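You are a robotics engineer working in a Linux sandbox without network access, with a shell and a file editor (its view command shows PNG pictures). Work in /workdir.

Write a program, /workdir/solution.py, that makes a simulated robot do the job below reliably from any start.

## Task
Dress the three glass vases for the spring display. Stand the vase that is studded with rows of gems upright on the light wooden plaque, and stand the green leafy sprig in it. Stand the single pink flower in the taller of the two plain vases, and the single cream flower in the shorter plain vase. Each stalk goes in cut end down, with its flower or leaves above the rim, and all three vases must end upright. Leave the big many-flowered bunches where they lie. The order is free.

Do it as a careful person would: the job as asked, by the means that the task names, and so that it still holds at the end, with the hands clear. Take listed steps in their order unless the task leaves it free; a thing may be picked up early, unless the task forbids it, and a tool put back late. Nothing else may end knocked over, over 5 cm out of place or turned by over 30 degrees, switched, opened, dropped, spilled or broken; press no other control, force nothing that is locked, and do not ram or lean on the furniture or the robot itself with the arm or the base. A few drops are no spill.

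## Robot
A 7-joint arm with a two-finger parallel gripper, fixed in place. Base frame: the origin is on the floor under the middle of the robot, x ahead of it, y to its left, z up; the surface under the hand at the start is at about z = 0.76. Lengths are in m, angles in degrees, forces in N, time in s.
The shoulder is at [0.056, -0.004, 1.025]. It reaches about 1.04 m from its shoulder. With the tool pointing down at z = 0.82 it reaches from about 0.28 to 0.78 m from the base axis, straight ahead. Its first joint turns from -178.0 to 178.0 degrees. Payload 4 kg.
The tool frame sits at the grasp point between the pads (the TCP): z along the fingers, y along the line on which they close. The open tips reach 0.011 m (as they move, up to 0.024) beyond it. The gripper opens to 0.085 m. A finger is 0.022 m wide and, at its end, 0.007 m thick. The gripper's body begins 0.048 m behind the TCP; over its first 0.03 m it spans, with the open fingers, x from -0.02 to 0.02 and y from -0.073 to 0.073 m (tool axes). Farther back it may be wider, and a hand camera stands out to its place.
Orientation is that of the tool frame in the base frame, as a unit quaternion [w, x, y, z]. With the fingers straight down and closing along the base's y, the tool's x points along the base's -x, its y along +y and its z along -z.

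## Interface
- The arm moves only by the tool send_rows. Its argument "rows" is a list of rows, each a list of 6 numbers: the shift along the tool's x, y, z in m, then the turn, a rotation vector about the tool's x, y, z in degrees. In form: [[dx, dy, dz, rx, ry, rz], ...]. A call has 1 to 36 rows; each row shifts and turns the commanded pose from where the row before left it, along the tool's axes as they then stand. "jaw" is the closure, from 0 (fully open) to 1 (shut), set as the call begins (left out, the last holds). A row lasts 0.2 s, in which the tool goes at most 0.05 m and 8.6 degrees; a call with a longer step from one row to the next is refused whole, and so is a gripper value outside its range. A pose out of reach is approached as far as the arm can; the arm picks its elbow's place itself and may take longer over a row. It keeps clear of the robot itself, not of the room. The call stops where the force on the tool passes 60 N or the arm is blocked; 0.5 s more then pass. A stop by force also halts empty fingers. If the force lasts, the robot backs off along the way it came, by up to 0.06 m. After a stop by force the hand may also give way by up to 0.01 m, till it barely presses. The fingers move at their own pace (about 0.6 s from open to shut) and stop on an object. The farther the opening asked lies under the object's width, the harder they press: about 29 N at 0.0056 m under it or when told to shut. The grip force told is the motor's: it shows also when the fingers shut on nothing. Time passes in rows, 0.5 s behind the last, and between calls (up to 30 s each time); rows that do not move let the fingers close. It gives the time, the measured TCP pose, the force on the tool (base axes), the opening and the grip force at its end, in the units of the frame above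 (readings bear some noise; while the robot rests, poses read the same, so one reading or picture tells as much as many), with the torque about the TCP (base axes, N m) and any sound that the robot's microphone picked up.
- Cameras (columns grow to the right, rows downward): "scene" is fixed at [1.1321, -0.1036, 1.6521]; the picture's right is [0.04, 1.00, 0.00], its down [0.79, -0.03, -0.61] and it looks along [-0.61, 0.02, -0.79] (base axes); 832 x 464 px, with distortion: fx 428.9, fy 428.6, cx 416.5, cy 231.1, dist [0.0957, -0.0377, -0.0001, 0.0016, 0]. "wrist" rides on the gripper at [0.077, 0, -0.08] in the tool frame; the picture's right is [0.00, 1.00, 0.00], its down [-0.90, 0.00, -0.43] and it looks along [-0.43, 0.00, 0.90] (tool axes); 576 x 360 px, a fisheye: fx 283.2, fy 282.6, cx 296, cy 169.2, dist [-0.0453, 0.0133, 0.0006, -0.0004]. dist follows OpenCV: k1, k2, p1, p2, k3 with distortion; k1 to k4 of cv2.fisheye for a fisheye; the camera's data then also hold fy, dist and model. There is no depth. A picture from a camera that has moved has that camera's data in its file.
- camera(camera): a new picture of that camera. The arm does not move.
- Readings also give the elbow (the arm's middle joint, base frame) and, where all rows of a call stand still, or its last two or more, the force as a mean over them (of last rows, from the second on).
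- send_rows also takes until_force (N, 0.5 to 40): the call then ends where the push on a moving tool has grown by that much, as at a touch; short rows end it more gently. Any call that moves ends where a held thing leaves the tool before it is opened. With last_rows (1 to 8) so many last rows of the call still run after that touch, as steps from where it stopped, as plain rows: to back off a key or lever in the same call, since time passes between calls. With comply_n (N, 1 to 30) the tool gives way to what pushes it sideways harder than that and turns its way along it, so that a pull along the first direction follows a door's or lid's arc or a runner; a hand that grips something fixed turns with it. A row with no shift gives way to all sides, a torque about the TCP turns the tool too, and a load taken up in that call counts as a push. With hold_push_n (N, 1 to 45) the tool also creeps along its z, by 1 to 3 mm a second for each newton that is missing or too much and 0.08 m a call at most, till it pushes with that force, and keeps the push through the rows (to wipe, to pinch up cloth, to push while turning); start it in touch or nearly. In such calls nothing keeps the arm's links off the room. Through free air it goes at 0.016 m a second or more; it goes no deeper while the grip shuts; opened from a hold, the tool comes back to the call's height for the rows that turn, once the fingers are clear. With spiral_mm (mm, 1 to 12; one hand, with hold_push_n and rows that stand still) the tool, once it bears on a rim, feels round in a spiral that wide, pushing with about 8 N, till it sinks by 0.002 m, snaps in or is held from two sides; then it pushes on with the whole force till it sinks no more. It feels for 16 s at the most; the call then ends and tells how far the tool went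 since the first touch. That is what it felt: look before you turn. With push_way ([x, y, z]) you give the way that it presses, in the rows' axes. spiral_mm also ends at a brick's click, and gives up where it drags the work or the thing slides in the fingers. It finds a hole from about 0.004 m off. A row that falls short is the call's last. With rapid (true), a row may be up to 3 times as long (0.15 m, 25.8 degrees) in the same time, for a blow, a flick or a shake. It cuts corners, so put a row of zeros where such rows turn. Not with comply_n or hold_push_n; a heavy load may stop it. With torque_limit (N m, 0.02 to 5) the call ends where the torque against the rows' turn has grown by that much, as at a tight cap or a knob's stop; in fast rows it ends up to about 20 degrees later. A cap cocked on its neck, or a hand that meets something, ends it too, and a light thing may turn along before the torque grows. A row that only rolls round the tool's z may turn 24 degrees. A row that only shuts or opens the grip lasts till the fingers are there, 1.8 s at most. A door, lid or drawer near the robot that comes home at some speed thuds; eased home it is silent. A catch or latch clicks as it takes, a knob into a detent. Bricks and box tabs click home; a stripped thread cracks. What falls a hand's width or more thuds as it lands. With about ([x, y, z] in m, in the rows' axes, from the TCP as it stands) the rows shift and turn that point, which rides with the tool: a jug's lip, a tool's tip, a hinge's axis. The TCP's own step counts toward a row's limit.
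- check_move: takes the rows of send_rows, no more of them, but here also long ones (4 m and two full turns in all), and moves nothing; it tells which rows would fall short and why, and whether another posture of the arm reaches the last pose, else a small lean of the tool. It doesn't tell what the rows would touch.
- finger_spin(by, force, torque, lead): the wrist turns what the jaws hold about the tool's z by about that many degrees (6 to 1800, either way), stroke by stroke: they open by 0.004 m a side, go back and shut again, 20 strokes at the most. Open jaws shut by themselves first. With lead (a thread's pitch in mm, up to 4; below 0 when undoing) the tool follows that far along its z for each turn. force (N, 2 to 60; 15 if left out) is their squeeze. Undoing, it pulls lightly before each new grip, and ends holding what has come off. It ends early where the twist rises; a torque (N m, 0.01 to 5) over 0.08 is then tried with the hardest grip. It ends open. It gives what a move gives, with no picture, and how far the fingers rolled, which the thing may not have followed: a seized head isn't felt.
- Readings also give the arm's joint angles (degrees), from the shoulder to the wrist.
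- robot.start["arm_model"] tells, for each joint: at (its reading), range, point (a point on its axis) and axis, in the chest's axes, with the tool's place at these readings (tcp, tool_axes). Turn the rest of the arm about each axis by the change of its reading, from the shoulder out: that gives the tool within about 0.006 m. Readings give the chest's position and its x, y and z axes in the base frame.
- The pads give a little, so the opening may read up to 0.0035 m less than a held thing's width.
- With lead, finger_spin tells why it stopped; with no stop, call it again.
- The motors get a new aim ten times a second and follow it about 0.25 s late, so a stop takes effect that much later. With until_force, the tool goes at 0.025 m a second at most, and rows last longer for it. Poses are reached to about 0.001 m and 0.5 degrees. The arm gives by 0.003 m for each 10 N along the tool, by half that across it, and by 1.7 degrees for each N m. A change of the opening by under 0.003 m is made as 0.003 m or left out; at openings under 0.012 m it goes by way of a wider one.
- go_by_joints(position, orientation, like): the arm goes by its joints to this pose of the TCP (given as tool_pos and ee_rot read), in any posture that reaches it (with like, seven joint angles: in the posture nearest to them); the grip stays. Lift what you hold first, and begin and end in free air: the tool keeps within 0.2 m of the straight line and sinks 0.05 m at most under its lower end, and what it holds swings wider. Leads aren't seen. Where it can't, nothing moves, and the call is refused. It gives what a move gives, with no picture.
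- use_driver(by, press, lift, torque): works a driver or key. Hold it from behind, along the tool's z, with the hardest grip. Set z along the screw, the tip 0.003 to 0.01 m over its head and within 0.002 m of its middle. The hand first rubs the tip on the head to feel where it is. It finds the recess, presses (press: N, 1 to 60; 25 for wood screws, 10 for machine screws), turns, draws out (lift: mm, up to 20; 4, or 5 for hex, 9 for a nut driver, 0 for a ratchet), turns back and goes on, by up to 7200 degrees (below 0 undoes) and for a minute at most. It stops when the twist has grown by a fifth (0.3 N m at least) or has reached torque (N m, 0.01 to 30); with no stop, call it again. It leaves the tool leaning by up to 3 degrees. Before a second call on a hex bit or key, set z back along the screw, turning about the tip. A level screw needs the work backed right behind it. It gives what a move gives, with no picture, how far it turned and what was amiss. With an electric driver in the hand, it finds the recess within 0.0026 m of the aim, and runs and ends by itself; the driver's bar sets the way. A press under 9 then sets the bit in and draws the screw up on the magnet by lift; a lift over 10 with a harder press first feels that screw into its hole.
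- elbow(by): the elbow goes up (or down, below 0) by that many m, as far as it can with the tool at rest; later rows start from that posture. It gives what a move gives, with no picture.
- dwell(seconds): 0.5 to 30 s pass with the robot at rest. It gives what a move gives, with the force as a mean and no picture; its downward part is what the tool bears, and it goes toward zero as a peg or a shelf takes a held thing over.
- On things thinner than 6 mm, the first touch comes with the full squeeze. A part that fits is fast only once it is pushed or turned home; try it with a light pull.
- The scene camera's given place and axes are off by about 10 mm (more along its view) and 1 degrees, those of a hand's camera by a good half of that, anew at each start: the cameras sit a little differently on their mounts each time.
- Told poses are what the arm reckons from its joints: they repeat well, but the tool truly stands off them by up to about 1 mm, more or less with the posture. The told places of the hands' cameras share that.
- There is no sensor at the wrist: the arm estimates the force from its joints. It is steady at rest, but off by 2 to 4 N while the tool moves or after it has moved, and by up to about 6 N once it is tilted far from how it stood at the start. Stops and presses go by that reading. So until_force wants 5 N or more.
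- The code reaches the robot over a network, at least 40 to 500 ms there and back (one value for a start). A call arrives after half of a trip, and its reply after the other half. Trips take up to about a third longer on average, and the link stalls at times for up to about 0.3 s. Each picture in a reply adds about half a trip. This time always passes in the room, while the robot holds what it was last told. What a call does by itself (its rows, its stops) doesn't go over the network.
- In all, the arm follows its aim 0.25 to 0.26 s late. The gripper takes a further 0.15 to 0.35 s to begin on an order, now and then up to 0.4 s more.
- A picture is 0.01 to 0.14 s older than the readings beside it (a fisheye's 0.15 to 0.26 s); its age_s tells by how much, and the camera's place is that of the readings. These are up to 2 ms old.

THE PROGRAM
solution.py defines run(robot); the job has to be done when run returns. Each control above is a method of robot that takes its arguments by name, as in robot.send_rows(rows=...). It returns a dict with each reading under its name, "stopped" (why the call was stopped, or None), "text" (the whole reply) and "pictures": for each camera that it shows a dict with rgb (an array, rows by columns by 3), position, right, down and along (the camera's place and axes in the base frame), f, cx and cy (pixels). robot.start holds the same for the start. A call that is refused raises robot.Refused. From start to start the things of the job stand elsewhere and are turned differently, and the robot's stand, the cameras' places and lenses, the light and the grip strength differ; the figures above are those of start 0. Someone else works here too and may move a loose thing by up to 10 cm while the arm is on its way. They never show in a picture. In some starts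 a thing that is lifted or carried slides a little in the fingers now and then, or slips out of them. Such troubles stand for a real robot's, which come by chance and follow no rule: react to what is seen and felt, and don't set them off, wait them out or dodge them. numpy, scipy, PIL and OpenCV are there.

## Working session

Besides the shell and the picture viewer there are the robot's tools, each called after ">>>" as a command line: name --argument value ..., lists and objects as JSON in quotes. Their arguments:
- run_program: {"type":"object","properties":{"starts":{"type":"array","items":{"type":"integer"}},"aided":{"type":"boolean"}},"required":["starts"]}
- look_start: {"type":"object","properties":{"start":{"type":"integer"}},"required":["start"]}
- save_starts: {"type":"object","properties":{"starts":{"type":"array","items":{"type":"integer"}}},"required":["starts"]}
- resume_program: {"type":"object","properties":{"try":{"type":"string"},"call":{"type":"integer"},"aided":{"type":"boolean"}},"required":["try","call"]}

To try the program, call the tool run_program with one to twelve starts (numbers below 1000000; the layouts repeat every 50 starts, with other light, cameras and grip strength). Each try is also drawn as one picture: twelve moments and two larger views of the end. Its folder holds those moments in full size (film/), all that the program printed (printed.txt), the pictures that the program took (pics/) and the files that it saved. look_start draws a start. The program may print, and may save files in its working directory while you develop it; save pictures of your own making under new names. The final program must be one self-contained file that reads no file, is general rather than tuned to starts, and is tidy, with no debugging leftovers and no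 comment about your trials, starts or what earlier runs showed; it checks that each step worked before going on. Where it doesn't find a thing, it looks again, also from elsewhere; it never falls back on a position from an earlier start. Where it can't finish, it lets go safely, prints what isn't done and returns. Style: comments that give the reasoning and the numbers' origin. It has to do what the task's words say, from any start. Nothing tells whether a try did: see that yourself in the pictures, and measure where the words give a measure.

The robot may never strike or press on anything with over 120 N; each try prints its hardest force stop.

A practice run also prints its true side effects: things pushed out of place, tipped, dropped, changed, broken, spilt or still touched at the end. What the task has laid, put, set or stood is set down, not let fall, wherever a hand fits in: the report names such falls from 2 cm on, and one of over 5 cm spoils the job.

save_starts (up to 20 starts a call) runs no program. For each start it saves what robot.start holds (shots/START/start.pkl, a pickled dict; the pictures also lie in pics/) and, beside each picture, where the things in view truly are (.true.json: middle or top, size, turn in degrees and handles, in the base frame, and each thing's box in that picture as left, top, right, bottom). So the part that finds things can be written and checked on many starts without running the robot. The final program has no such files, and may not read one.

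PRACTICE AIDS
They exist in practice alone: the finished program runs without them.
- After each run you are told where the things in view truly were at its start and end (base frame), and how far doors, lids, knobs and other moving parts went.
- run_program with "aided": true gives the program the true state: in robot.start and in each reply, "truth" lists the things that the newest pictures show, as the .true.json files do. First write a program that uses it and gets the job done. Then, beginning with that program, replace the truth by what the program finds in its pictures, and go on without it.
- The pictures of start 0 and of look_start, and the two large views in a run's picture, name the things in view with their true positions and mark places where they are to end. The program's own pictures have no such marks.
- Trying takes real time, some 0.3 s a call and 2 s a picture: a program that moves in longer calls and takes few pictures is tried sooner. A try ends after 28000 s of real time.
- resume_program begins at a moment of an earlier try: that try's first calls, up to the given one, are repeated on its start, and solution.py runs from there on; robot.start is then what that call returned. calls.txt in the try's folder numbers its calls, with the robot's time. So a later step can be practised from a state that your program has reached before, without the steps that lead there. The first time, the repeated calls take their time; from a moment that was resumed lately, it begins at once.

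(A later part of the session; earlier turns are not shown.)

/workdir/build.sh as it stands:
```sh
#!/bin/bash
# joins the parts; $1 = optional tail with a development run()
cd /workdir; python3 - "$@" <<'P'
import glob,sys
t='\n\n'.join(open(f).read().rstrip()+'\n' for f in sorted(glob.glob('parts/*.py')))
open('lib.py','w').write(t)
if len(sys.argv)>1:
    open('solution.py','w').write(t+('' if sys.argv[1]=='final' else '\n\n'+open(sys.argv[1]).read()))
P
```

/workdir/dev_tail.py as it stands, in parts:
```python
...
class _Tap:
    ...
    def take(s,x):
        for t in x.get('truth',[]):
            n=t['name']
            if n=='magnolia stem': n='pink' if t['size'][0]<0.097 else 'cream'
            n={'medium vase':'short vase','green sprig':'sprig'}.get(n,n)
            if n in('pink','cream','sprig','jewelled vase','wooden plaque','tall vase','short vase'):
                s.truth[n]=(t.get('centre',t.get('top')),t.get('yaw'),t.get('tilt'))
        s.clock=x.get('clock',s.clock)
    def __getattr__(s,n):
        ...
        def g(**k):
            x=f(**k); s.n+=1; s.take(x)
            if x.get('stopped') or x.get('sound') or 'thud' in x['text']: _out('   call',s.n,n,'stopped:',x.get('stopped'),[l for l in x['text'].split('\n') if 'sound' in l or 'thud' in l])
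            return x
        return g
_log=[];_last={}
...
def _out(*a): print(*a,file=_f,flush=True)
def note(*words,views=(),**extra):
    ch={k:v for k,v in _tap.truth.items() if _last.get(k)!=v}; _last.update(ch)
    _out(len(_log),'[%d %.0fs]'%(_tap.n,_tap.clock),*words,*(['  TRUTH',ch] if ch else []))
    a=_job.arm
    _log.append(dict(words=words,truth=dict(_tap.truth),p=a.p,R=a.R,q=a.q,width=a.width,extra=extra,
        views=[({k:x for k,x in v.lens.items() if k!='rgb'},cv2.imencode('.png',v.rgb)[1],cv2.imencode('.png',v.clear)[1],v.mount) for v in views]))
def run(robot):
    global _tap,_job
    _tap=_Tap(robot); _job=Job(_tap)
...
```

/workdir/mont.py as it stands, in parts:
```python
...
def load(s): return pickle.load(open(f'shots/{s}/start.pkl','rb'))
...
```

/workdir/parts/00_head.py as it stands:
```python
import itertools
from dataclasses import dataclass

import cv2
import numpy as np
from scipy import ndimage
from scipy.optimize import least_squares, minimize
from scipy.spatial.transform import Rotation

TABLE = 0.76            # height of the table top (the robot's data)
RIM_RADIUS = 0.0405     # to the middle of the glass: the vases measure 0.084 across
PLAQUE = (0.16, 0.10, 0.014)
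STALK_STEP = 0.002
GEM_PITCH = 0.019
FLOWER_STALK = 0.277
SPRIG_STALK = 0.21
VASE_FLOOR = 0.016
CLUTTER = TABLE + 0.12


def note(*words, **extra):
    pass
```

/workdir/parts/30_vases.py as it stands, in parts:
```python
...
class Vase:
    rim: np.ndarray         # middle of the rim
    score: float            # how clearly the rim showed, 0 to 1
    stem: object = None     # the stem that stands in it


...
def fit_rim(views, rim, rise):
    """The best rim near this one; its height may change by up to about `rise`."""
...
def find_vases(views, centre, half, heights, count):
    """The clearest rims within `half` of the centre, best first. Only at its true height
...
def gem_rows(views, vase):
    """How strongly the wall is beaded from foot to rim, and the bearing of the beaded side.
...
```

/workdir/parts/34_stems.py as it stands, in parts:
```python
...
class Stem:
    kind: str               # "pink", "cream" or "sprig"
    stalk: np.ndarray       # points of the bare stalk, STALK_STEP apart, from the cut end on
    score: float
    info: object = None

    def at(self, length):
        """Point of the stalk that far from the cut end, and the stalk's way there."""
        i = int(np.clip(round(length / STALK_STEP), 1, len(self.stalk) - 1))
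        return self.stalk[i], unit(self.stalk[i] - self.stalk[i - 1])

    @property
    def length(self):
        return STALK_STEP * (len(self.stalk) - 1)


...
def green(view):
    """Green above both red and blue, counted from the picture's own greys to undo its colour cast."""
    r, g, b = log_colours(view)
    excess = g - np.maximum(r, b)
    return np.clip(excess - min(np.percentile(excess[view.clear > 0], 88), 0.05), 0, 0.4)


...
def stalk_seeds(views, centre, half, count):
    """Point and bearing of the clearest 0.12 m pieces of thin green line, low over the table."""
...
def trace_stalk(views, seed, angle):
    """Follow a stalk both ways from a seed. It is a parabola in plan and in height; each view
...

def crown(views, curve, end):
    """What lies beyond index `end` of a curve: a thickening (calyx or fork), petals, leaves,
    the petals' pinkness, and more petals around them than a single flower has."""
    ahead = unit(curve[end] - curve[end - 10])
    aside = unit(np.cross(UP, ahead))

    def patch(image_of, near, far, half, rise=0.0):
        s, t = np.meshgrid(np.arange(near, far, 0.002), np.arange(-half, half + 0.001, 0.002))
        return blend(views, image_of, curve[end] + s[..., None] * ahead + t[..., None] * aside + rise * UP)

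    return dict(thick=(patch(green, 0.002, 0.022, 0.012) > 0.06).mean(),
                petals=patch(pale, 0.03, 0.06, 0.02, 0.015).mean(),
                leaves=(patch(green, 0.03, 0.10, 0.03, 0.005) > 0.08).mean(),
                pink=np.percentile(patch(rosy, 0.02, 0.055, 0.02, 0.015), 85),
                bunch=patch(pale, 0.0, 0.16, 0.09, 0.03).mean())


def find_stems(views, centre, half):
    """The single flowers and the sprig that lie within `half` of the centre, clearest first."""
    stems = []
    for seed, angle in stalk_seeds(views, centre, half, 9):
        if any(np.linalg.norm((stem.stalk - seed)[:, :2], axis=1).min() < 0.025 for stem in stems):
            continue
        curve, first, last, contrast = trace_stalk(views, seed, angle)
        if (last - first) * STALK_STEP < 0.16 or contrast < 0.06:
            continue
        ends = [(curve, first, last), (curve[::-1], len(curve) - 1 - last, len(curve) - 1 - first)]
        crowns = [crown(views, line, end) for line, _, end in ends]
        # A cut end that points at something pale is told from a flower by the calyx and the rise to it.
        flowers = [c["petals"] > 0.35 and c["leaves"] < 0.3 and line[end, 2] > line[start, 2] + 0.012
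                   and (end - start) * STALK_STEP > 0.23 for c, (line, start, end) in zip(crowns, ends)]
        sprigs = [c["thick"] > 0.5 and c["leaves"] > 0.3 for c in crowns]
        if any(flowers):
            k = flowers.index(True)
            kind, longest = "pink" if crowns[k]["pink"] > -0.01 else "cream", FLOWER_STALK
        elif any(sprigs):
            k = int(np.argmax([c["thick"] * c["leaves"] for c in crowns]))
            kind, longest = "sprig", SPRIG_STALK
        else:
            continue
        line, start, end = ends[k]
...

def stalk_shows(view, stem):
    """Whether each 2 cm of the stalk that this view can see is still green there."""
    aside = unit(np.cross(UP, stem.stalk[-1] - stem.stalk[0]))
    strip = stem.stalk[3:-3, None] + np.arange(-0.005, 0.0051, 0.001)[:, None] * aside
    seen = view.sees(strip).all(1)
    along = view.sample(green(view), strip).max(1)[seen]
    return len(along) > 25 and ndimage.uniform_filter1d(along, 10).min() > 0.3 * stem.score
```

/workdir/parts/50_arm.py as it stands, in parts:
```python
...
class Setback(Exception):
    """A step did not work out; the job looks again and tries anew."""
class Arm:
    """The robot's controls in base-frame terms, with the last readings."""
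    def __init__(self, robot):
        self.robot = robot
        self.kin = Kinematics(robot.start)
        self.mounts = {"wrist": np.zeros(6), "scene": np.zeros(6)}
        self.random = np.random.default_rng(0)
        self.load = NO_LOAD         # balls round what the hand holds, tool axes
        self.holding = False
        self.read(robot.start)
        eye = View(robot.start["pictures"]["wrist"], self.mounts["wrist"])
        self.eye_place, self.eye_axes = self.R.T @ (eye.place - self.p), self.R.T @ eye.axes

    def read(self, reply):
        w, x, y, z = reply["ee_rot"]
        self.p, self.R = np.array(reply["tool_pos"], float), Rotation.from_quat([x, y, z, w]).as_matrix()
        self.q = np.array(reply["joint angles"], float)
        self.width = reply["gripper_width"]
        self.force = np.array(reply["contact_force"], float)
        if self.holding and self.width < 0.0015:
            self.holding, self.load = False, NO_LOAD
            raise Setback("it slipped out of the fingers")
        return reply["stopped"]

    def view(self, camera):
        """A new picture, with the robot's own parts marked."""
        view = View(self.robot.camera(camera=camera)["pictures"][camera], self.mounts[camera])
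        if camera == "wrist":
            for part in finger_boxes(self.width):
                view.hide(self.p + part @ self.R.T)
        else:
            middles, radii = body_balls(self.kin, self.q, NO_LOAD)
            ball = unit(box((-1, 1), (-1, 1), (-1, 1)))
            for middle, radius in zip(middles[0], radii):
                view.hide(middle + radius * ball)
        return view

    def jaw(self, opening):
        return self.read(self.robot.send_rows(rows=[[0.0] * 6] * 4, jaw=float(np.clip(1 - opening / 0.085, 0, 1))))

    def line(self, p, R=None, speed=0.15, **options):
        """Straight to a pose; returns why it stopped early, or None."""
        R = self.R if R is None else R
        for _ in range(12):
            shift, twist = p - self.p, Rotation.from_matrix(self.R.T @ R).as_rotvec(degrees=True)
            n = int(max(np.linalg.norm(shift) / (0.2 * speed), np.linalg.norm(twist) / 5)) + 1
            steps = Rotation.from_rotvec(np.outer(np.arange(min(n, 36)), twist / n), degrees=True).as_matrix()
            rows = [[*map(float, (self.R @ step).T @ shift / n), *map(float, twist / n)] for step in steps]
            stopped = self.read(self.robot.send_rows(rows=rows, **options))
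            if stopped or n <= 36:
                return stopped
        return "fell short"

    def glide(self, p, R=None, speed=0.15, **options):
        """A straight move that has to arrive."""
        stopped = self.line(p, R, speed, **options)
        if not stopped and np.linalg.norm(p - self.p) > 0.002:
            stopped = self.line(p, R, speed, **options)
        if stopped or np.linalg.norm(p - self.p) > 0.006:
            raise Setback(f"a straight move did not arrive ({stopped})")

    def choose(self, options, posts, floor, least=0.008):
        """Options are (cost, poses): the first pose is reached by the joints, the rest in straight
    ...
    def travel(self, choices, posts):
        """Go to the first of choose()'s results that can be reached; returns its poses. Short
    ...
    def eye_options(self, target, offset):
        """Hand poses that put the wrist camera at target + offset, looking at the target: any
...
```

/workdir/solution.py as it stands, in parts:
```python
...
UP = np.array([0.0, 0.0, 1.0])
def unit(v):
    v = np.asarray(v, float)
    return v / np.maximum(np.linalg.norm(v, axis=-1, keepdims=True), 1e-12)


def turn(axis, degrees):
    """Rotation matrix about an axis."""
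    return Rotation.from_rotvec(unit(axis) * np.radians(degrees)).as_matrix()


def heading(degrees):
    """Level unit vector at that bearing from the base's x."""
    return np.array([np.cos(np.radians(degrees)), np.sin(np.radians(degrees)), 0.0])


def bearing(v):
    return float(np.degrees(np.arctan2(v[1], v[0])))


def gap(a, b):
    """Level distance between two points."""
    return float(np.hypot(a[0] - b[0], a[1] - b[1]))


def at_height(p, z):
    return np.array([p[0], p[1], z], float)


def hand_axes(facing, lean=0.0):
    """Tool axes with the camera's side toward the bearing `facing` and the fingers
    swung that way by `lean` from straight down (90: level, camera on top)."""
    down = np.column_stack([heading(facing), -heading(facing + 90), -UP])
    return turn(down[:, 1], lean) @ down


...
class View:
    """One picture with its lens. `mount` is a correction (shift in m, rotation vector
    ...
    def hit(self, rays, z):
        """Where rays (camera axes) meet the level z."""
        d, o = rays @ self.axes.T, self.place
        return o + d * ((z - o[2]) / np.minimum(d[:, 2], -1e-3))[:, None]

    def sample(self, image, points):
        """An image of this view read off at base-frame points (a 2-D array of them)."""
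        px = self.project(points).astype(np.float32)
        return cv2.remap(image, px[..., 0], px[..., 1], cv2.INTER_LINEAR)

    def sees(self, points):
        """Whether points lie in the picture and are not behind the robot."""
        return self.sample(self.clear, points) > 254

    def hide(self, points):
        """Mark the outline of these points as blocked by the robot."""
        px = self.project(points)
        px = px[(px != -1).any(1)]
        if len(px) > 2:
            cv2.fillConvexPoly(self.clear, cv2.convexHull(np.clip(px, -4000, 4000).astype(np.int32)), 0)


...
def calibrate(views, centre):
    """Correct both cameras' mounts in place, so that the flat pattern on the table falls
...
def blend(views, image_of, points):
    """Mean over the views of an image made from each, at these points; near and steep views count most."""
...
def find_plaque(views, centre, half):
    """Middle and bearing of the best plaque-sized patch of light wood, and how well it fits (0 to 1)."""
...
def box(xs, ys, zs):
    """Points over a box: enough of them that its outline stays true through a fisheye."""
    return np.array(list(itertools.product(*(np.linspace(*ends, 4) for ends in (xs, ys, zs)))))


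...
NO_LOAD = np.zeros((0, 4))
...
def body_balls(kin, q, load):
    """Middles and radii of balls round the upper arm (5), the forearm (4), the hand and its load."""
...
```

View /workdir/v/a.png

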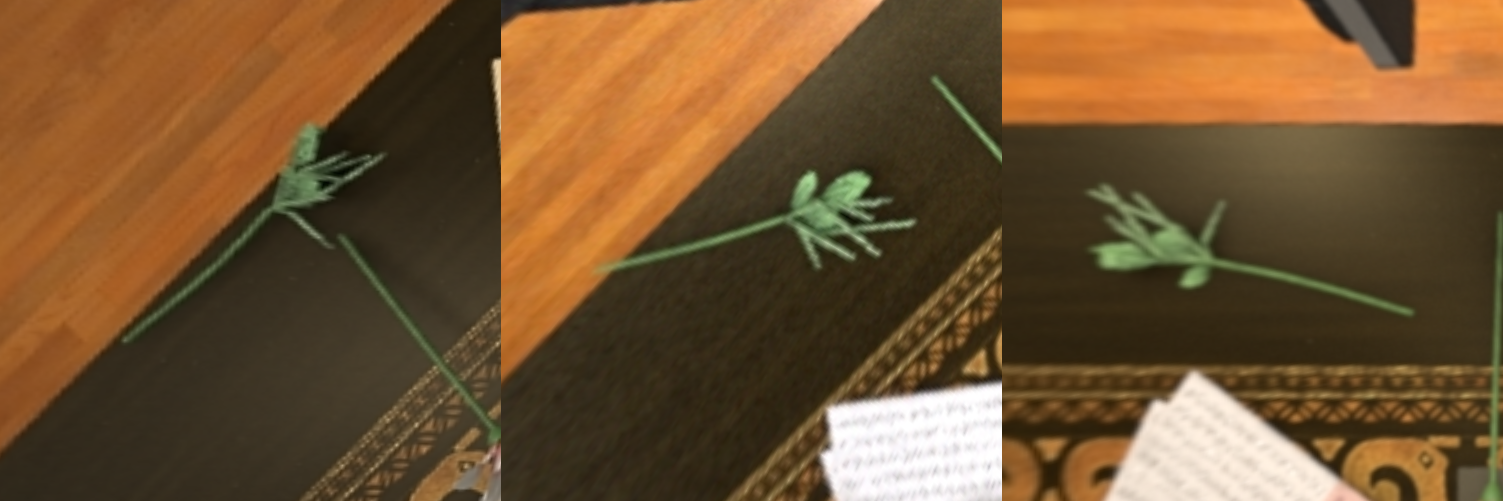

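```bash
cd /workdir && python3 - <<'E'
import re
p='parts/34_stems.py'; t=open(p).read()
t=t.replace('''    kind: str               # "pink", "cream" or "sprig"
    stalk: np.ndarray       # points of the bare stalk, STALK_STEP apart, from the cut end on
    score: float
    info: object = None
''','''    leafy: bool             # the sprig, else a flower
    stalk: np.ndarray       # points of the stalk, STALK_STEP apart, from the cut end to the crown
    score: float            # how much greener it is than what lies beside it
    pink: float             # pinkness of the petals
''')
a=t.index('def crown('); b=t.index('def stalk_shows')
t=t[:a]+'''def crown(views, curve, end):
    """What lies beyond index `end` of a curve: the shares of a thickening (calyx or fork), of
    petals and of leaves, and the petals' pinkness."""
    ahead = unit(curve[end] - curve[end - 10])
    aside = unit(np.cross(UP, ahead))

    def patch(image_of, near, far, half, rise=0.0):
        s, t = np.meshgrid(np.arange(near, far, 0.002), np.arange(-half, half + 0.001, 0.002))
        return blend(views, image_of, curve[end] + s[..., None] * ahead + t[..., None] * aside + rise * UP)

    return dict(thick=(patch(green, 0.002, 0.022, 0.012) > 0.06).mean(),
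                petals=patch(pale, 0.03, 0.06, 0.02, 0.015).mean(),
                leaves=(patch(green, 0.03, 0.10, 0.03, 0.005) > 0.08).mean(),
                pink=np.percentile(patch(rosy, 0.02, 0.055, 0.02, 0.015), 85))


def find_stems(views, centre, half):
    """The single flowers and the sprig that lie within `half` of the centre, clearest first."""
    stems = []
    for seed, angle in stalk_seeds(views, centre, half, 9):
        if any(np.linalg.norm((stem.stalk - seed)[:, :2], axis=1).min() < 0.025 for stem in stems):
            continue
        curve, first, last, contrast = trace_stalk(views, seed, angle)
        if (last - first) * STALK_STEP < 0.14 or contrast < 0.06:
            continue
        ends = [(curve, first, last), (curve[::-1], len(curve) - 1 - last, len(curve) - 1 - first)]
        crowns = [crown(views, line, end) for line, _, end in ends]
        # A cut end that points at something pale is told from a flower by the stalk's rise to the head.
        flowers = [c["petals"] > 0.35 and c["leaves"] < 0.3 and line[end, 2] > line[start, 2] + 0.012
                   and (end - start) * STALK_STEP > 0.2 for c, (line, start, end) in zip(crowns, ends)]
        sprigs = [c["thick"] * c["leaves"] * (c["thick"] > 0.5 and c["leaves"] > 0.3) for c in crowns]
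        if not any(flowers + sprigs):
            continue
        k = int(np.argmax(flowers if any(flowers) else sprigs))
        line, start, end = ends[k]
        steps = round((FLOWER_STALK if any(flowers) else SPRIG_STALK) / STALK_STEP)
        if abs(end - start - steps) * STALK_STEP > 0.012:     # the trace ran on into a leaf, or faded
            start = max(end - steps, 0)
        if all(gap(stem.stalk[-1], line[end]) > 0.04 for stem in stems):
            stems.append(Stem(not any(flowers), line[start:end + 1], contrast, float(crowns[k]["pink"])))
    return sorted(stems, key=lambda stem: -stem.score)


'''+t[b:]+'''

def stalk_in(views, vase):
    """How green the best line from a vase's floor up over its rim is in every view that shows
    it, and the bearing that it leans to. A stalk that only shows through the glass fails in one."""
    feet = np.array([at_height(vase.rim, vase.floor) + out * heading(b)
                     for out in (0.005, 0.016, 0.026) for b in range(0, 360, 20)])
    ways = np.arange(0, 360, 4.0)
    rests = vase.rim + (RIM_RADIUS - 0.005) * np.array([heading(b) for b in ways])
    lines = feet[:, None, None] + np.linspace(0.2, 1.15, 40)[:, None] * (rests[:, None] - feet[:, None, None])
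    lines, scores = lines.reshape(-1, 40, 3), []
    for view in views:
        seen = view.sees(lines)
        if seen.mean() > 0.6:
            shown = view.sample(cv2.dilate(green(view), np.ones((3, 3), np.uint8)), lines)
            scores.append((np.minimum(shown, 0.12) * seen).sum(1) / np.maximum(seen.sum(1), 20) / 0.12)
    if not scores:
        return 0.0, 0.0
    best = np.mean(scores, 0).argmax()
    note("   stalk_in", np.round(np.array(scores)[:, best], 2), ways[best % len(ways)])
    return float(np.min(scores, 0)[best]), float(ways[best % len(ways)])
'''
open(p,'w').write(t)

p='parts/30_vases.py'; t=open(p).read()
t=t.replace('''    stem: object = None     # the stem that stands in it
''','''    floor: float = TABLE + VASE_FLOOR       # height of its floor inside
    leaning: float = None   # bearing toward which its stem leans; None while it is empty
''')
open(p,'w').write(t)

p='parts/50_arm.py'; t=open(p).read()
t=t.replace('''        self.holding = False
        self.read''','''        self.holding = None         # and its name
        self.read''')
t=t.replace('''            self.holding, self.load = False, NO_LOAD
            raise Setback("it slipped out of the fingers")
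''','''            lost, self.holding, self.load = self.holding, None, NO_LOAD
            raise Setback(f"the {lost} slipped out of the fingers")
''')
t=t.replace('''                view.hide(self.p + part @ self.R.T)
        else:
            middles, radii = body_balls(self.kin, self.q, NO_LOAD)
            ball = unit(box((-1, 1), (-1, 1), (-1, 1)))
            for middle, radius in zip(middles[0], radii):
                view.hide(middle + radius * ball)
        return view
''','''                view.hide(self.p + part @ self.R.T)
        middles, radii = body_balls(self.kin, self.q, self.load[-1:])
        first = len(radii) - len(self.load[-1:]) if camera == "wrist" else 0
        for middle, radius in zip(middles[0, first:], radii[first:]):
            view.hide(middle + 0.9 * radius * unit(box((-1, 1), (-1, 1), (-1, 1))))
        return view

    def views(self):
        return [self.view("wrist"), self.view("scene")]
''')
t=t.replace('''    def line(self''','''    def release(self, opening):
        self.holding, self.load = None, NO_LOAD
        self.jaw(opening)

    def line(self''')
open(p,'w').write(t)
E
cat > parts/60_job.py <<'E'
# ---------------------------------------------------------------- the job

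HOME_OF = {"pink flower": "tall vase", "cream flower": "short vase", "sprig": "gem vase"}


class Job:
    def __init__(self, robot):
        self.arm = Arm(robot)
        scene = View(robot.start["pictures"]["scene"], np.zeros(6))
        # The scene camera is aimed at the work, so its axis tells on which side that lies.
        self.centre = 0.55 * heading(bearing(scene.hit(np.array([[0.0, 0.0, 1.0]]), TABLE)[0]))
        self.vases, self.stems = {}, {}
        self.plaque, self.gem_side, self.pink_level = None, 0.0, 0.0
        self.surveys = 0
        self.on_plaque = False
        self.held = None            # points of the stalk in the hand, tool axes
        self.picked_at = None       # the poses by which it was picked up

    # -- looking

    def posts(self, but=None):
        """The vases, and the heads that lean out of them, as upright cylinders to keep clear of."""
        posts = []
        for name, vase in self.vases.items():
            if name != but:
                posts.append((*vase.rim[:2], 0.045, vase.rim[2] + 0.003))
                if vase.leaning is not None:
                    posts.append((*(vase.rim + HEAD_OUT * heading(vase.leaning))[:2], 0.06, vase.floor + 0.335))
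        return posts

    def rise(self, z=TABLE + 0.32):
        """Straight up into free air; far out the arm has to come in as it rises."""
        arm = self.arm
        if arm.p[2] < z - 0.01:
            wrist = arm.p - 0.31 * arm.R[:, 2] - arm.kin.points[1]
            far = np.hypot(*wrist[:2]) - np.sqrt(max(0.71**2 - (wrist[2] + z - arm.p[2])**2, 0.01))
            arm.line(at_height(arm.p, z) - max(far, 0) * heading(bearing(wrist)))

    def look(self, target, offsets):
        """A wrist picture of the target from the easiest of these offsets, or None."""
        arm = self.arm
        options = [option for offset in offsets for option in arm.eye_options(target, offset)]
        choices = arm.choose(options, self.posts(), CLUTTER + 0.03 if self.vases else TABLE + 0.27, 0.03)
        if not choices:
            return None
        arm.travel(choices, self.posts())
        return arm.view("wrist")

    def look_round(self, target, bearings, out, up):
        """Pictures of the target from about these bearings, `out` away and `up` above it."""
        views = [self.look(target, [far * out * heading(b + d) + far * up * UP for d in (0, -20, 20) for far in (1, 1.3)])
                 for b in bearings]
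        return [view for view in views if view is not None]

    def look_at_vase(self, rim, sides):
        """Pictures of a vase from these bearings, counted from the side that the arm reaches best."""
        best = bearing(-rim if np.hypot(*rim[:2]) > 0.6 else rim)
        return self.look_round(at_height(rim, TABLE + 0.1), [best + side for side in sides], 0.24, 0.29)

    def survey(self):
        """Pictures of the whole work from two arcs, other ones each time. The hand is turned
        differently at each stop, which lets calibrate() tell the camera's shift from its tilt."""
        arm, views = self.arm, []
        shift = (0, -12, 12)[self.surveys % 3]
        self.surveys += 1
        self.rise(TABLE + 0.42)
        for swing, radius, height, lean, twist in (
                (-50, 0.50, 0.42, 30, -20), (-25, 0.47, 0.45, 25, 30), (0, 0.50, 0.42, 35, -30), (25, 0.47, 0.45, 25, 30),
                (50, 0.50, 0.42, 30, -20), (40, 0.72, 0.46, 35, 15), (20, 0.76, 0.46, 40, -20), (0, 0.78, 0.48, 35, 20),
                (-20, 0.76, 0.46, 40, -20), (-42, 0.72, 0.44, 30, 15)):
            way = min(bearing(self.centre) + swing + shift, 85)       # farther left is the mast
            pose = (at_height(radius * heading(way), TABLE + height), hand_axes(way + twist, lean))
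            choices = arm.choose([(0.0, [pose])], self.posts(), CLUTTER)
            if choices:
                arm.travel(choices, self.posts())
                views.append(arm.view("wrist"))
                if swing == 50:
                    views.append(arm.view("scene"))
        return views

    def find_things(self):
        """Calibrate the cameras, and find the plaque, the three stems and the three vases."""
        views = self.survey()
        agree = calibrate(views, self.centre)
        self.plaque, _, fit = find_plaque(views, self.centre, 0.45)
        stems = [stem for stem in find_stems(views, self.centre, 0.65) if np.hypot(*stem.stalk[-1, :2]) < 0.97]
        note("found", agree, np.round(self.plaque, 3), round(fit, 2), [(s.leafy, s.length, round(s.score, 2), round(s.pink, 2)) for s in stems], views=views)
        sprigs = [stem for stem in stems if stem.leafy]
        flowers = sorted([stem for stem in stems if not stem.leafy][:2], key=lambda stem: stem.pink)
        if fit < 0.35 or not sprigs or len(flowers) < 2:
            raise Setback("the plaque or a stem was not found")
        # The colour cast changes, so the pinker of the two is the pink one.
        self.stems = {"sprig": sprigs[0], "cream flower": flowers[0], "pink flower": flowers[1]}
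        self.pink_level = (flowers[0].pink + flowers[1].pink) / 2
        self.name_vases(views)

    def name_vases(self, views):
        """Find the three vases, look at each from the side, and tell them apart."""
        found = []
        for guess in find_vases(views, self.centre, 0.55, TABLE + np.arange(0.17, 0.245, 0.008), 6):
            if len(found) == 3:
                break
            if np.hypot(*guess.rim[:2]) > 1.1:
                continue
            close = self.look_at_vase(guess.rim, (-60, 0, 60))
            if len(close) > 1:
                vase = fit_rim(close, guess.rim, 0.008)
                gems = gem_rows(close, vase)
                note("vase", np.round(vase.rim, 4), round(guess.score, 2), round(vase.score, 2), len(close), np.round(gems, 3), views=close)
                if vase.score > 0.35:
                    found.append((vase, *gems))
        if len(found) < 3:
            raise Setback("not all three vases were found")
        found.sort(key=lambda entry: -entry[1])
        short, tall = sorted((entry[0] for entry in found[1:]), key=lambda vase: vase.rim[2])
        self.vases, self.gem_side = {"gem vase": found[0][0], "short vase": short, "tall vase": tall}, found[0][2]

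    def spot_vase(self, name, views, reach=0.13):
        """The clearest rim near where this vase was that is not another vase's."""
        vase = self.vases[name]
        others = [other.rim for other in self.vases.values() if other is not vase]
        seen = [v for v in find_vases(views, vase.rim, reach, [vase.rim[2]], 3) if all(gap(v.rim, o) > 0.05 for o in others)]
        note("spot", name, [(np.round(v.rim - vase.rim, 3)[:2], round(v.score, 2)) for v in seen[:2]], views=views)
        return seen[0] if seen else Vase(vase.rim, 0.0)

    def refind_vase(self, name):
        """Look at a vase from two sides and take its place anew; returns the pictures."""
        vase = self.vases[name]
        for sides in ((-45, 45), (-80, 0, 80)):
            views = self.look_at_vase(vase.rim, sides) + [self.arm.view("scene")]
            seen = self.spot_vase(name, views)
            if seen.score > 0.33:
                vase.rim = seen.rim
                return views
        raise Setback(f"the {name} is not to be seen upright")

    def refind_stem(self, kind):
        """Look at a stem from both sides and take its place anew; if it is gone, search the table."""
        def pick_from(stems):
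            return [stem for stem in stems if np.hypot(*stem.stalk[-1, :2]) < 0.97 and kind == (
                "sprig" if stem.leafy else "pink flower" if stem.pink > self.pink_level else "cream flower")]

        for searched in (False, True):
            middle, way = self.stems[kind].at(0.15)
            views = self.look_round(middle, [bearing(way) + side for side in (100, 260)], 0.11, 0.32)
            found = pick_from(find_stems(views + [self.arm.view("scene")], middle, 0.2))
            note("located", kind, [(np.round(s.stalk[[0, -1]], 3).tolist(), s.length, round(s.score, 2), round(s.pink, 2)) for s in found], views=views)
            if found:
                moved, self.stems[kind] = gap(found[0].at(0.15)[0], middle), found[0]
                if moved < 0.04:
                    return found[0]
            elif not searched:
                views = self.survey()
                found = pick_from(find_stems(views, self.centre, 0.65))
                note("searched", kind, [(np.round(s.stalk[[0, -1]], 3).tolist(), s.length, round(s.score, 2), round(s.pink, 2)) for s in found], views=views)
                if not found:
                    break
                self.stems[kind] = found[0]
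        raise Setback(f"the {kind} was not found")

    # -- the gem vase

    def move_gem_vase(self):
        """Pinch the wall at the rim (the vase is wider than the gripper opens), carry it low, set it down."""
        arm, name = self.arm, "gem vase"
        vase = self.vases[name]
        arm.jaw(0.036)
        views = self.refind_vase(name)
        self.plaque, _, fit = find_plaque(views, self.plaque, 0.15)
        note("plaque", np.round(self.plaque, 3), round(fit, 2))
        options = []
        for side in np.arange(0, 360, 15.0):
            if abs((side - self.gem_side + 180) % 360 - 180) < 85:
                continue
            for facing in (side + 90, side - 90):
                R, wall = hand_axes(facing), RIM_RADIUS * heading(side) - 0.008 * UP
                onto = at_height(self.plaque, vase.rim[2] + 0.03)
                options.append((0.0, [(p + wall, R) for p in (vase.rim + 0.12 * UP, vase.rim, onto, onto + 0.1 * UP)]))
        poses = arm.travel(arm.choose(options, self.posts(name), TABLE + 0.1), self.posts())
        R, wall = poses[1][1], poses[1][0] - vase.rim
        for height in (0.045, 0.0):
            seen = self.spot_vase(name, arm.views())
            if seen.score < 0.3 or gap(seen.rim, vase.rim) > 0.008:
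                raise Setback("the gem vase is no longer where it was")
            if height:
                arm.glide(vase.rim + wall + height * UP, R)
        arm.glide(vase.rim + wall, R, 0.03, until_force=10)
        arm.jaw(0.012)
        arm.jaw(0.0)
        note("pinched", arm.width, arm.force, views=arm.views())
        if not 0.002 < arm.width < 0.012:
            raise Setback("the fingers did not get the vase's wall")
        arm.holding = name
        try:
            arm.glide(vase.rim + wall + 0.03 * UP, R, 0.04)
            note("lifted", arm.width, arm.force, views=arm.views())
            for _ in range(3):
                arm.glide(at_height(self.plaque + wall, arm.p[2]), R, 0.08)
                views = arm.views()
                plaque, _, fit = find_plaque(views, self.plaque, 0.15)
                note("over", arm.width, arm.force, np.round(plaque, 3), round(fit, 2), views=views)
                if fit < 0.35 or gap(plaque, self.plaque) < 0.008:
                    break
                self.plaque = plaque
            self.set_vase_down()
        finally:
            vase.rim = at_height(arm.p - wall, vase.rim[2])
        vase.rim, vase.floor = vase.rim + PLAQUE[2] * UP, vase.floor + PLAQUE[2]
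        self.on_plaque = True
        self.spot_vase(name, arm.views())

    def set_vase_down(self):
        arm = self.arm
        stopped = arm.line(arm.p - 0.04 * UP, speed=0.006, until_force=7)
        note("down", bool(stopped), arm.p[2] - self.vases["gem vase"].rim[2], arm.force)
        arm.release(0.03)
        arm.glide(arm.p + 0.12 * UP, speed=0.1)

    # -- the stems

    def pick_stem(self, kind):
        arm = self.arm
        arm.jaw(0.085)
        stem = self.refind_stem(kind)
        grip, way = stem.at(stem.length - (0.02 if stem.leafy else 0.038))
        options = []
        for lean, roll in itertools.product((-25, -15, -10, -5, 0, 5, 10, 15, 20, 25), (0, -10, 10, -20, 20, -30, 30)):
            if lean < 0 and not stem.leafy:
                continue
            R = turn(way, roll) @ hand_axes(bearing(way), lean)
            p = grip - 0.005 * R[:, 2]
            lowest = min((p + R @ [x, y, 0.024])[2] for x in (-0.011, 0.011) for y in (-0.015, 0.015))
            p = p - R[:, 2] * max(TABLE + 0.002 - lowest, 0) / -R[2, 2]
            hover = p + 0.13 * UP - max(np.hypot(*p[:2]) - 0.72, 0) * 0.5 * heading(bearing(p))
            options.append((abs(lean) / 15 + abs(roll) / 10, [(hover, R), (p - 0.045 * R[:, 2], R), (p, R)]))
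        poses = arm.travel(arm.choose(options, self.posts(), TABLE - 0.02), self.posts())
        for pose in poses[1:]:
            view = arm.view("wrist")
            if not stalk_shows(view, stem):
                note("shows not", views=[view])
                raise Setback(f"the {kind} is no longer where it was")
            if pose is poses[1]:
                arm.glide(*pose, jaw=0.55)
            else:
                arm.glide(*pose, 0.03, until_force=12)
        arm.jaw(0.0)
        note("gripped", arm.width, arm.force, np.round(arm.q), np.round((grip - arm.p) @ arm.R, 4), np.round(way @ arm.R, 2), views=arm.views())
        if not 0.002 < arm.width < 0.016:
            raise Setback("the fingers did not get the stalk")
        # The pads centre the stalk and turn it into their plane.
        held = (stem.stalk - grip) @ arm.R @ turn(UP, np.degrees(np.arctan2(*(way @ arm.R)[1::-1])))
        held += (grip - arm.p) @ arm.R * [1, 0, 1]
        head = held[-1] + (0.06 if stem.leafy else 0.03) * unit(held[-1] - held[-10])
        arm.load = np.vstack([np.column_stack([held[::15], np.full(len(held[::15]), 0.012)]), [*head, 0.06]])
        arm.holding, self.held, self.picked_at = kind, held, poses
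        arm.glide(*poses[1], 0.06)
        arm.glide(*poses[0], 0.1)
        note("lifted", arm.width, views=arm.views(), held=held)
        self.rise()

    def ways_in(self, name):
        """Options for standing the held stem in a vase: over its mouth, at home, and drawn back.
        The stem is set leaning away from the hand, so that it settles on the rim out of the fingers."""
        vase, held = self.vases[name], self.held
        tip, chord = held[0], unit(held[np.abs(held[:, 0]).argmin()] - held[0])
        own = np.column_stack([chord, unit(np.cross(UP, chord)), np.cross(chord, unit(np.cross(UP, chord)))])
        options = []
        for facing in np.arange(0, 360, 15.0):
            stands = unit((vase.rim[2] - vase.floor) * UP + 0.022 * heading(facing))
            side = unit(np.cross(heading(facing), stands))
            R = np.column_stack([stands, side, np.cross(stands, side)]) @ own.T
            over = vase.rim + 0.05 * UP - R @ tip
            home = at_height(vase.rim, vase.floor) - 0.008 * heading(facing) - R @ tip
            # Its head must not come to hang over another vase, or against another head.
            head = vase.rim + HEAD_OUT * heading(facing)
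            room = min(gap(head, post) for post in self.posts(name))
            options.append((max(0.17 - room, 0) * 60, [(over, R), (home, R), (home - 0.09 * heading(facing) + 0.02 * UP, R)]))
        return options

    def stand_stem(self, kind):
        arm, name = self.arm, HOME_OF[kind]
        vase = self.vases[name]
        if arm.holding != kind:
            self.pick_stem(kind)
        else:
            self.refind_vase(name)
        load, arm.load = arm.load, arm.load[-1:]
        choices = arm.choose(self.ways_in(name), self.posts(name), CLUTTER)
        arm.load = load
        (over, R), (home, _), (away, _) = arm.travel(choices, self.posts())
        views = arm.views()
        note("over", arm.width, np.round(arm.q), np.round(arm.p + arm.R @ self.held[0], 3), views=views, held=self.held)
        seen = self.spot_vase(name, views[1:])
        stopped = arm.line(home + 0.02 * UP, R, 0.025, until_force=8)
        note("in", bool(stopped), np.round(arm.p - home, 4), arm.force)
        if stopped:
            raise Setback(f"the {kind} met something on its way into the vase")
        stopped = arm.line(home - 0.004 * UP, R, 0.007, until_force=6)
        note("home", bool(stopped), np.round(arm.p - home, 4), arm.force, views=arm.views())
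        arm.release(0.05)
        vase.leaning = bearing(R[:, 2])
        arm.glide(away, R, 0.06)
        views = arm.views()
        note("away", stalk_in(views, vase), views=views)
        arm.line(away - 0.05 * heading(vase.leaning) + 0.16 * UP, R)

    def lay_stem_back(self):
        arm, poses = self.arm, self.picked_at
        self.rise()
        arm.travel(arm.choose([(0.0, poses[:1])], self.posts(), TABLE), self.posts())
        arm.glide(*poses[1], 0.1)
        arm.line(*poses[2], 0.025, until_force=8)
        arm.release(0.04)
        arm.glide(*poses[1])

    # -- the whole

    def inspect(self):
        """Look at each vase once more; what does not hold is to be done again."""
        self.arm.jaw(0.085)
        for name, vase in self.vases.items():
            views = self.refind_vase(name)
            score, leaning = stalk_in(views, vase)
            note("inspect", name, round(score, 2), leaning, vase.leaning)
            vase.leaning = leaning if score > 0.4 else None
            if name == "gem vase":
                note("plaque", find_plaque(views, self.plaque, 0.15), vase.rim)

    def let_go(self):
        """Put down whatever is held, and get the hand clear."""
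        if self.arm.holding == "gem vase":
            self.set_vase_down()
        elif self.arm.holding:
            self.lay_stem_back()
        self.get_clear()

    def get_clear(self):
        arm = self.arm
        if arm.holding == "gem vase":
            self.set_vase_down()
        elif not arm.holding and arm.width < 0.025:
            arm.jaw(0.03)
        self.rise()

    def attempt(self, step, *arguments, tries=5):
        """Run a step till it works, getting clear before each new try."""
        for n in range(tries):
            try:
                if n:
                    self.get_clear()
                step(*arguments)
                return True
            except (Setback, self.arm.robot.Refused) as why:
                print(f"Setback: {why}")
                note("SETBACK", why, views=[self.arm.view("scene")])
        return False

    def empty(self):
        """The stems that do not stand in their vases, those for the farthest vase first."""
        return sorted((kind for kind, name in HOME_OF.items() if self.vases[name].leaning is None),
                      key=lambda kind: -np.hypot(*self.vases[HOME_OF[kind]].rim[:2]))

    def run(self):
        if not self.attempt(self.find_things, tries=3):
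            print("Nothing is done: the things were not all found.")
            return
        for _ in range(2):
            if not self.on_plaque and not self.attempt(self.move_gem_vase):
                self.attempt(self.let_go, tries=2)
            for kind in self.empty():
                if not self.attempt(self.stand_stem, kind):
                    self.attempt(self.let_go, tries=2)
            self.attempt(self.inspect, tries=2)
            if self.on_plaque and not self.empty():
                break
        self.attempt(self.get_clear, tries=1)
        if not self.on_plaque:
            print("Not done: the gem vase is not on the plaque.")
        for kind in self.empty():
            print(f"Not done: the {kind} does not stand in the {HOME_OF[kind]}.")


def run(robot):
    Job(robot).run()
E
sed -i 's/^CLUTTER = TABLE + 0.12/CLUTTER = TABLE + 0.12\nHEAD_OUT = 0.077/' parts/00_head.py
python3 - <<'E'
p='/workdir/dev_tail.py'; t=open(p).read()
t=t.replace('''                s.truth[n]=(t.get('centre',t.get('top')),t.get('yaw'),t.get('tilt'))
''','''                if t.get('tilt') is None and n.endswith('vase'):
                    old=s.truth.get(n); c=t.get('centre',t.get('top'))
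                    if old and gap(old[0],c)<0.002: continue
                s.truth[n]=(t.get('centre',t.get('top')),t.get('yaw'),t.get('tilt'))
''')
t=t.replace('''            if x.get('stopped') or x.get('sound') or 'thud' in x['text']: _out('   call',s.n,n,'stopped:',x.get('stopped'),[l for l in x['text'].split('\\n') if 'sound' in l or 'thud' in l])
''','''            if (x.get('stopped') and 'as much as was asked' not in x['stopped']) or x.get('sound') or 'thud' in x['text']: _out('   call',s.n,n,'stopped:',x.get('stopped'),[l for l in x['text'].split('\\n') if 'sound' in l or 'thud' in l])
''')
t=t.replace('''    _out(len(_log),'[%d %.0fs]'%(_tap.n,_tap.clock),*words,*(['  TRUTH',ch] if ch else []))
    a=_job.arm
''','''    a=_job.arm
    k={'pink flower':'pink','cream flower':'cream','sprig':'sprig','gem vase':'jewelled vase'}.get(a.holding)
    inhand=['INHAND',np.round((np.array(_tap.truth[k][0])-a.p)@a.R,3)] if k in ch else []
    _out(len(_log),'[%d %.0fs]'%(_tap.n,_tap.clock),*words,*inhand,*(['  TRUTH',str(ch).replace(', ',',')] if ch else []))
''')
open(p,'w').write(t)
E
./build.sh dev_tail.py && python3 -c "import solution" && wc -l solution.py
```

```text
1241 solution.py
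```

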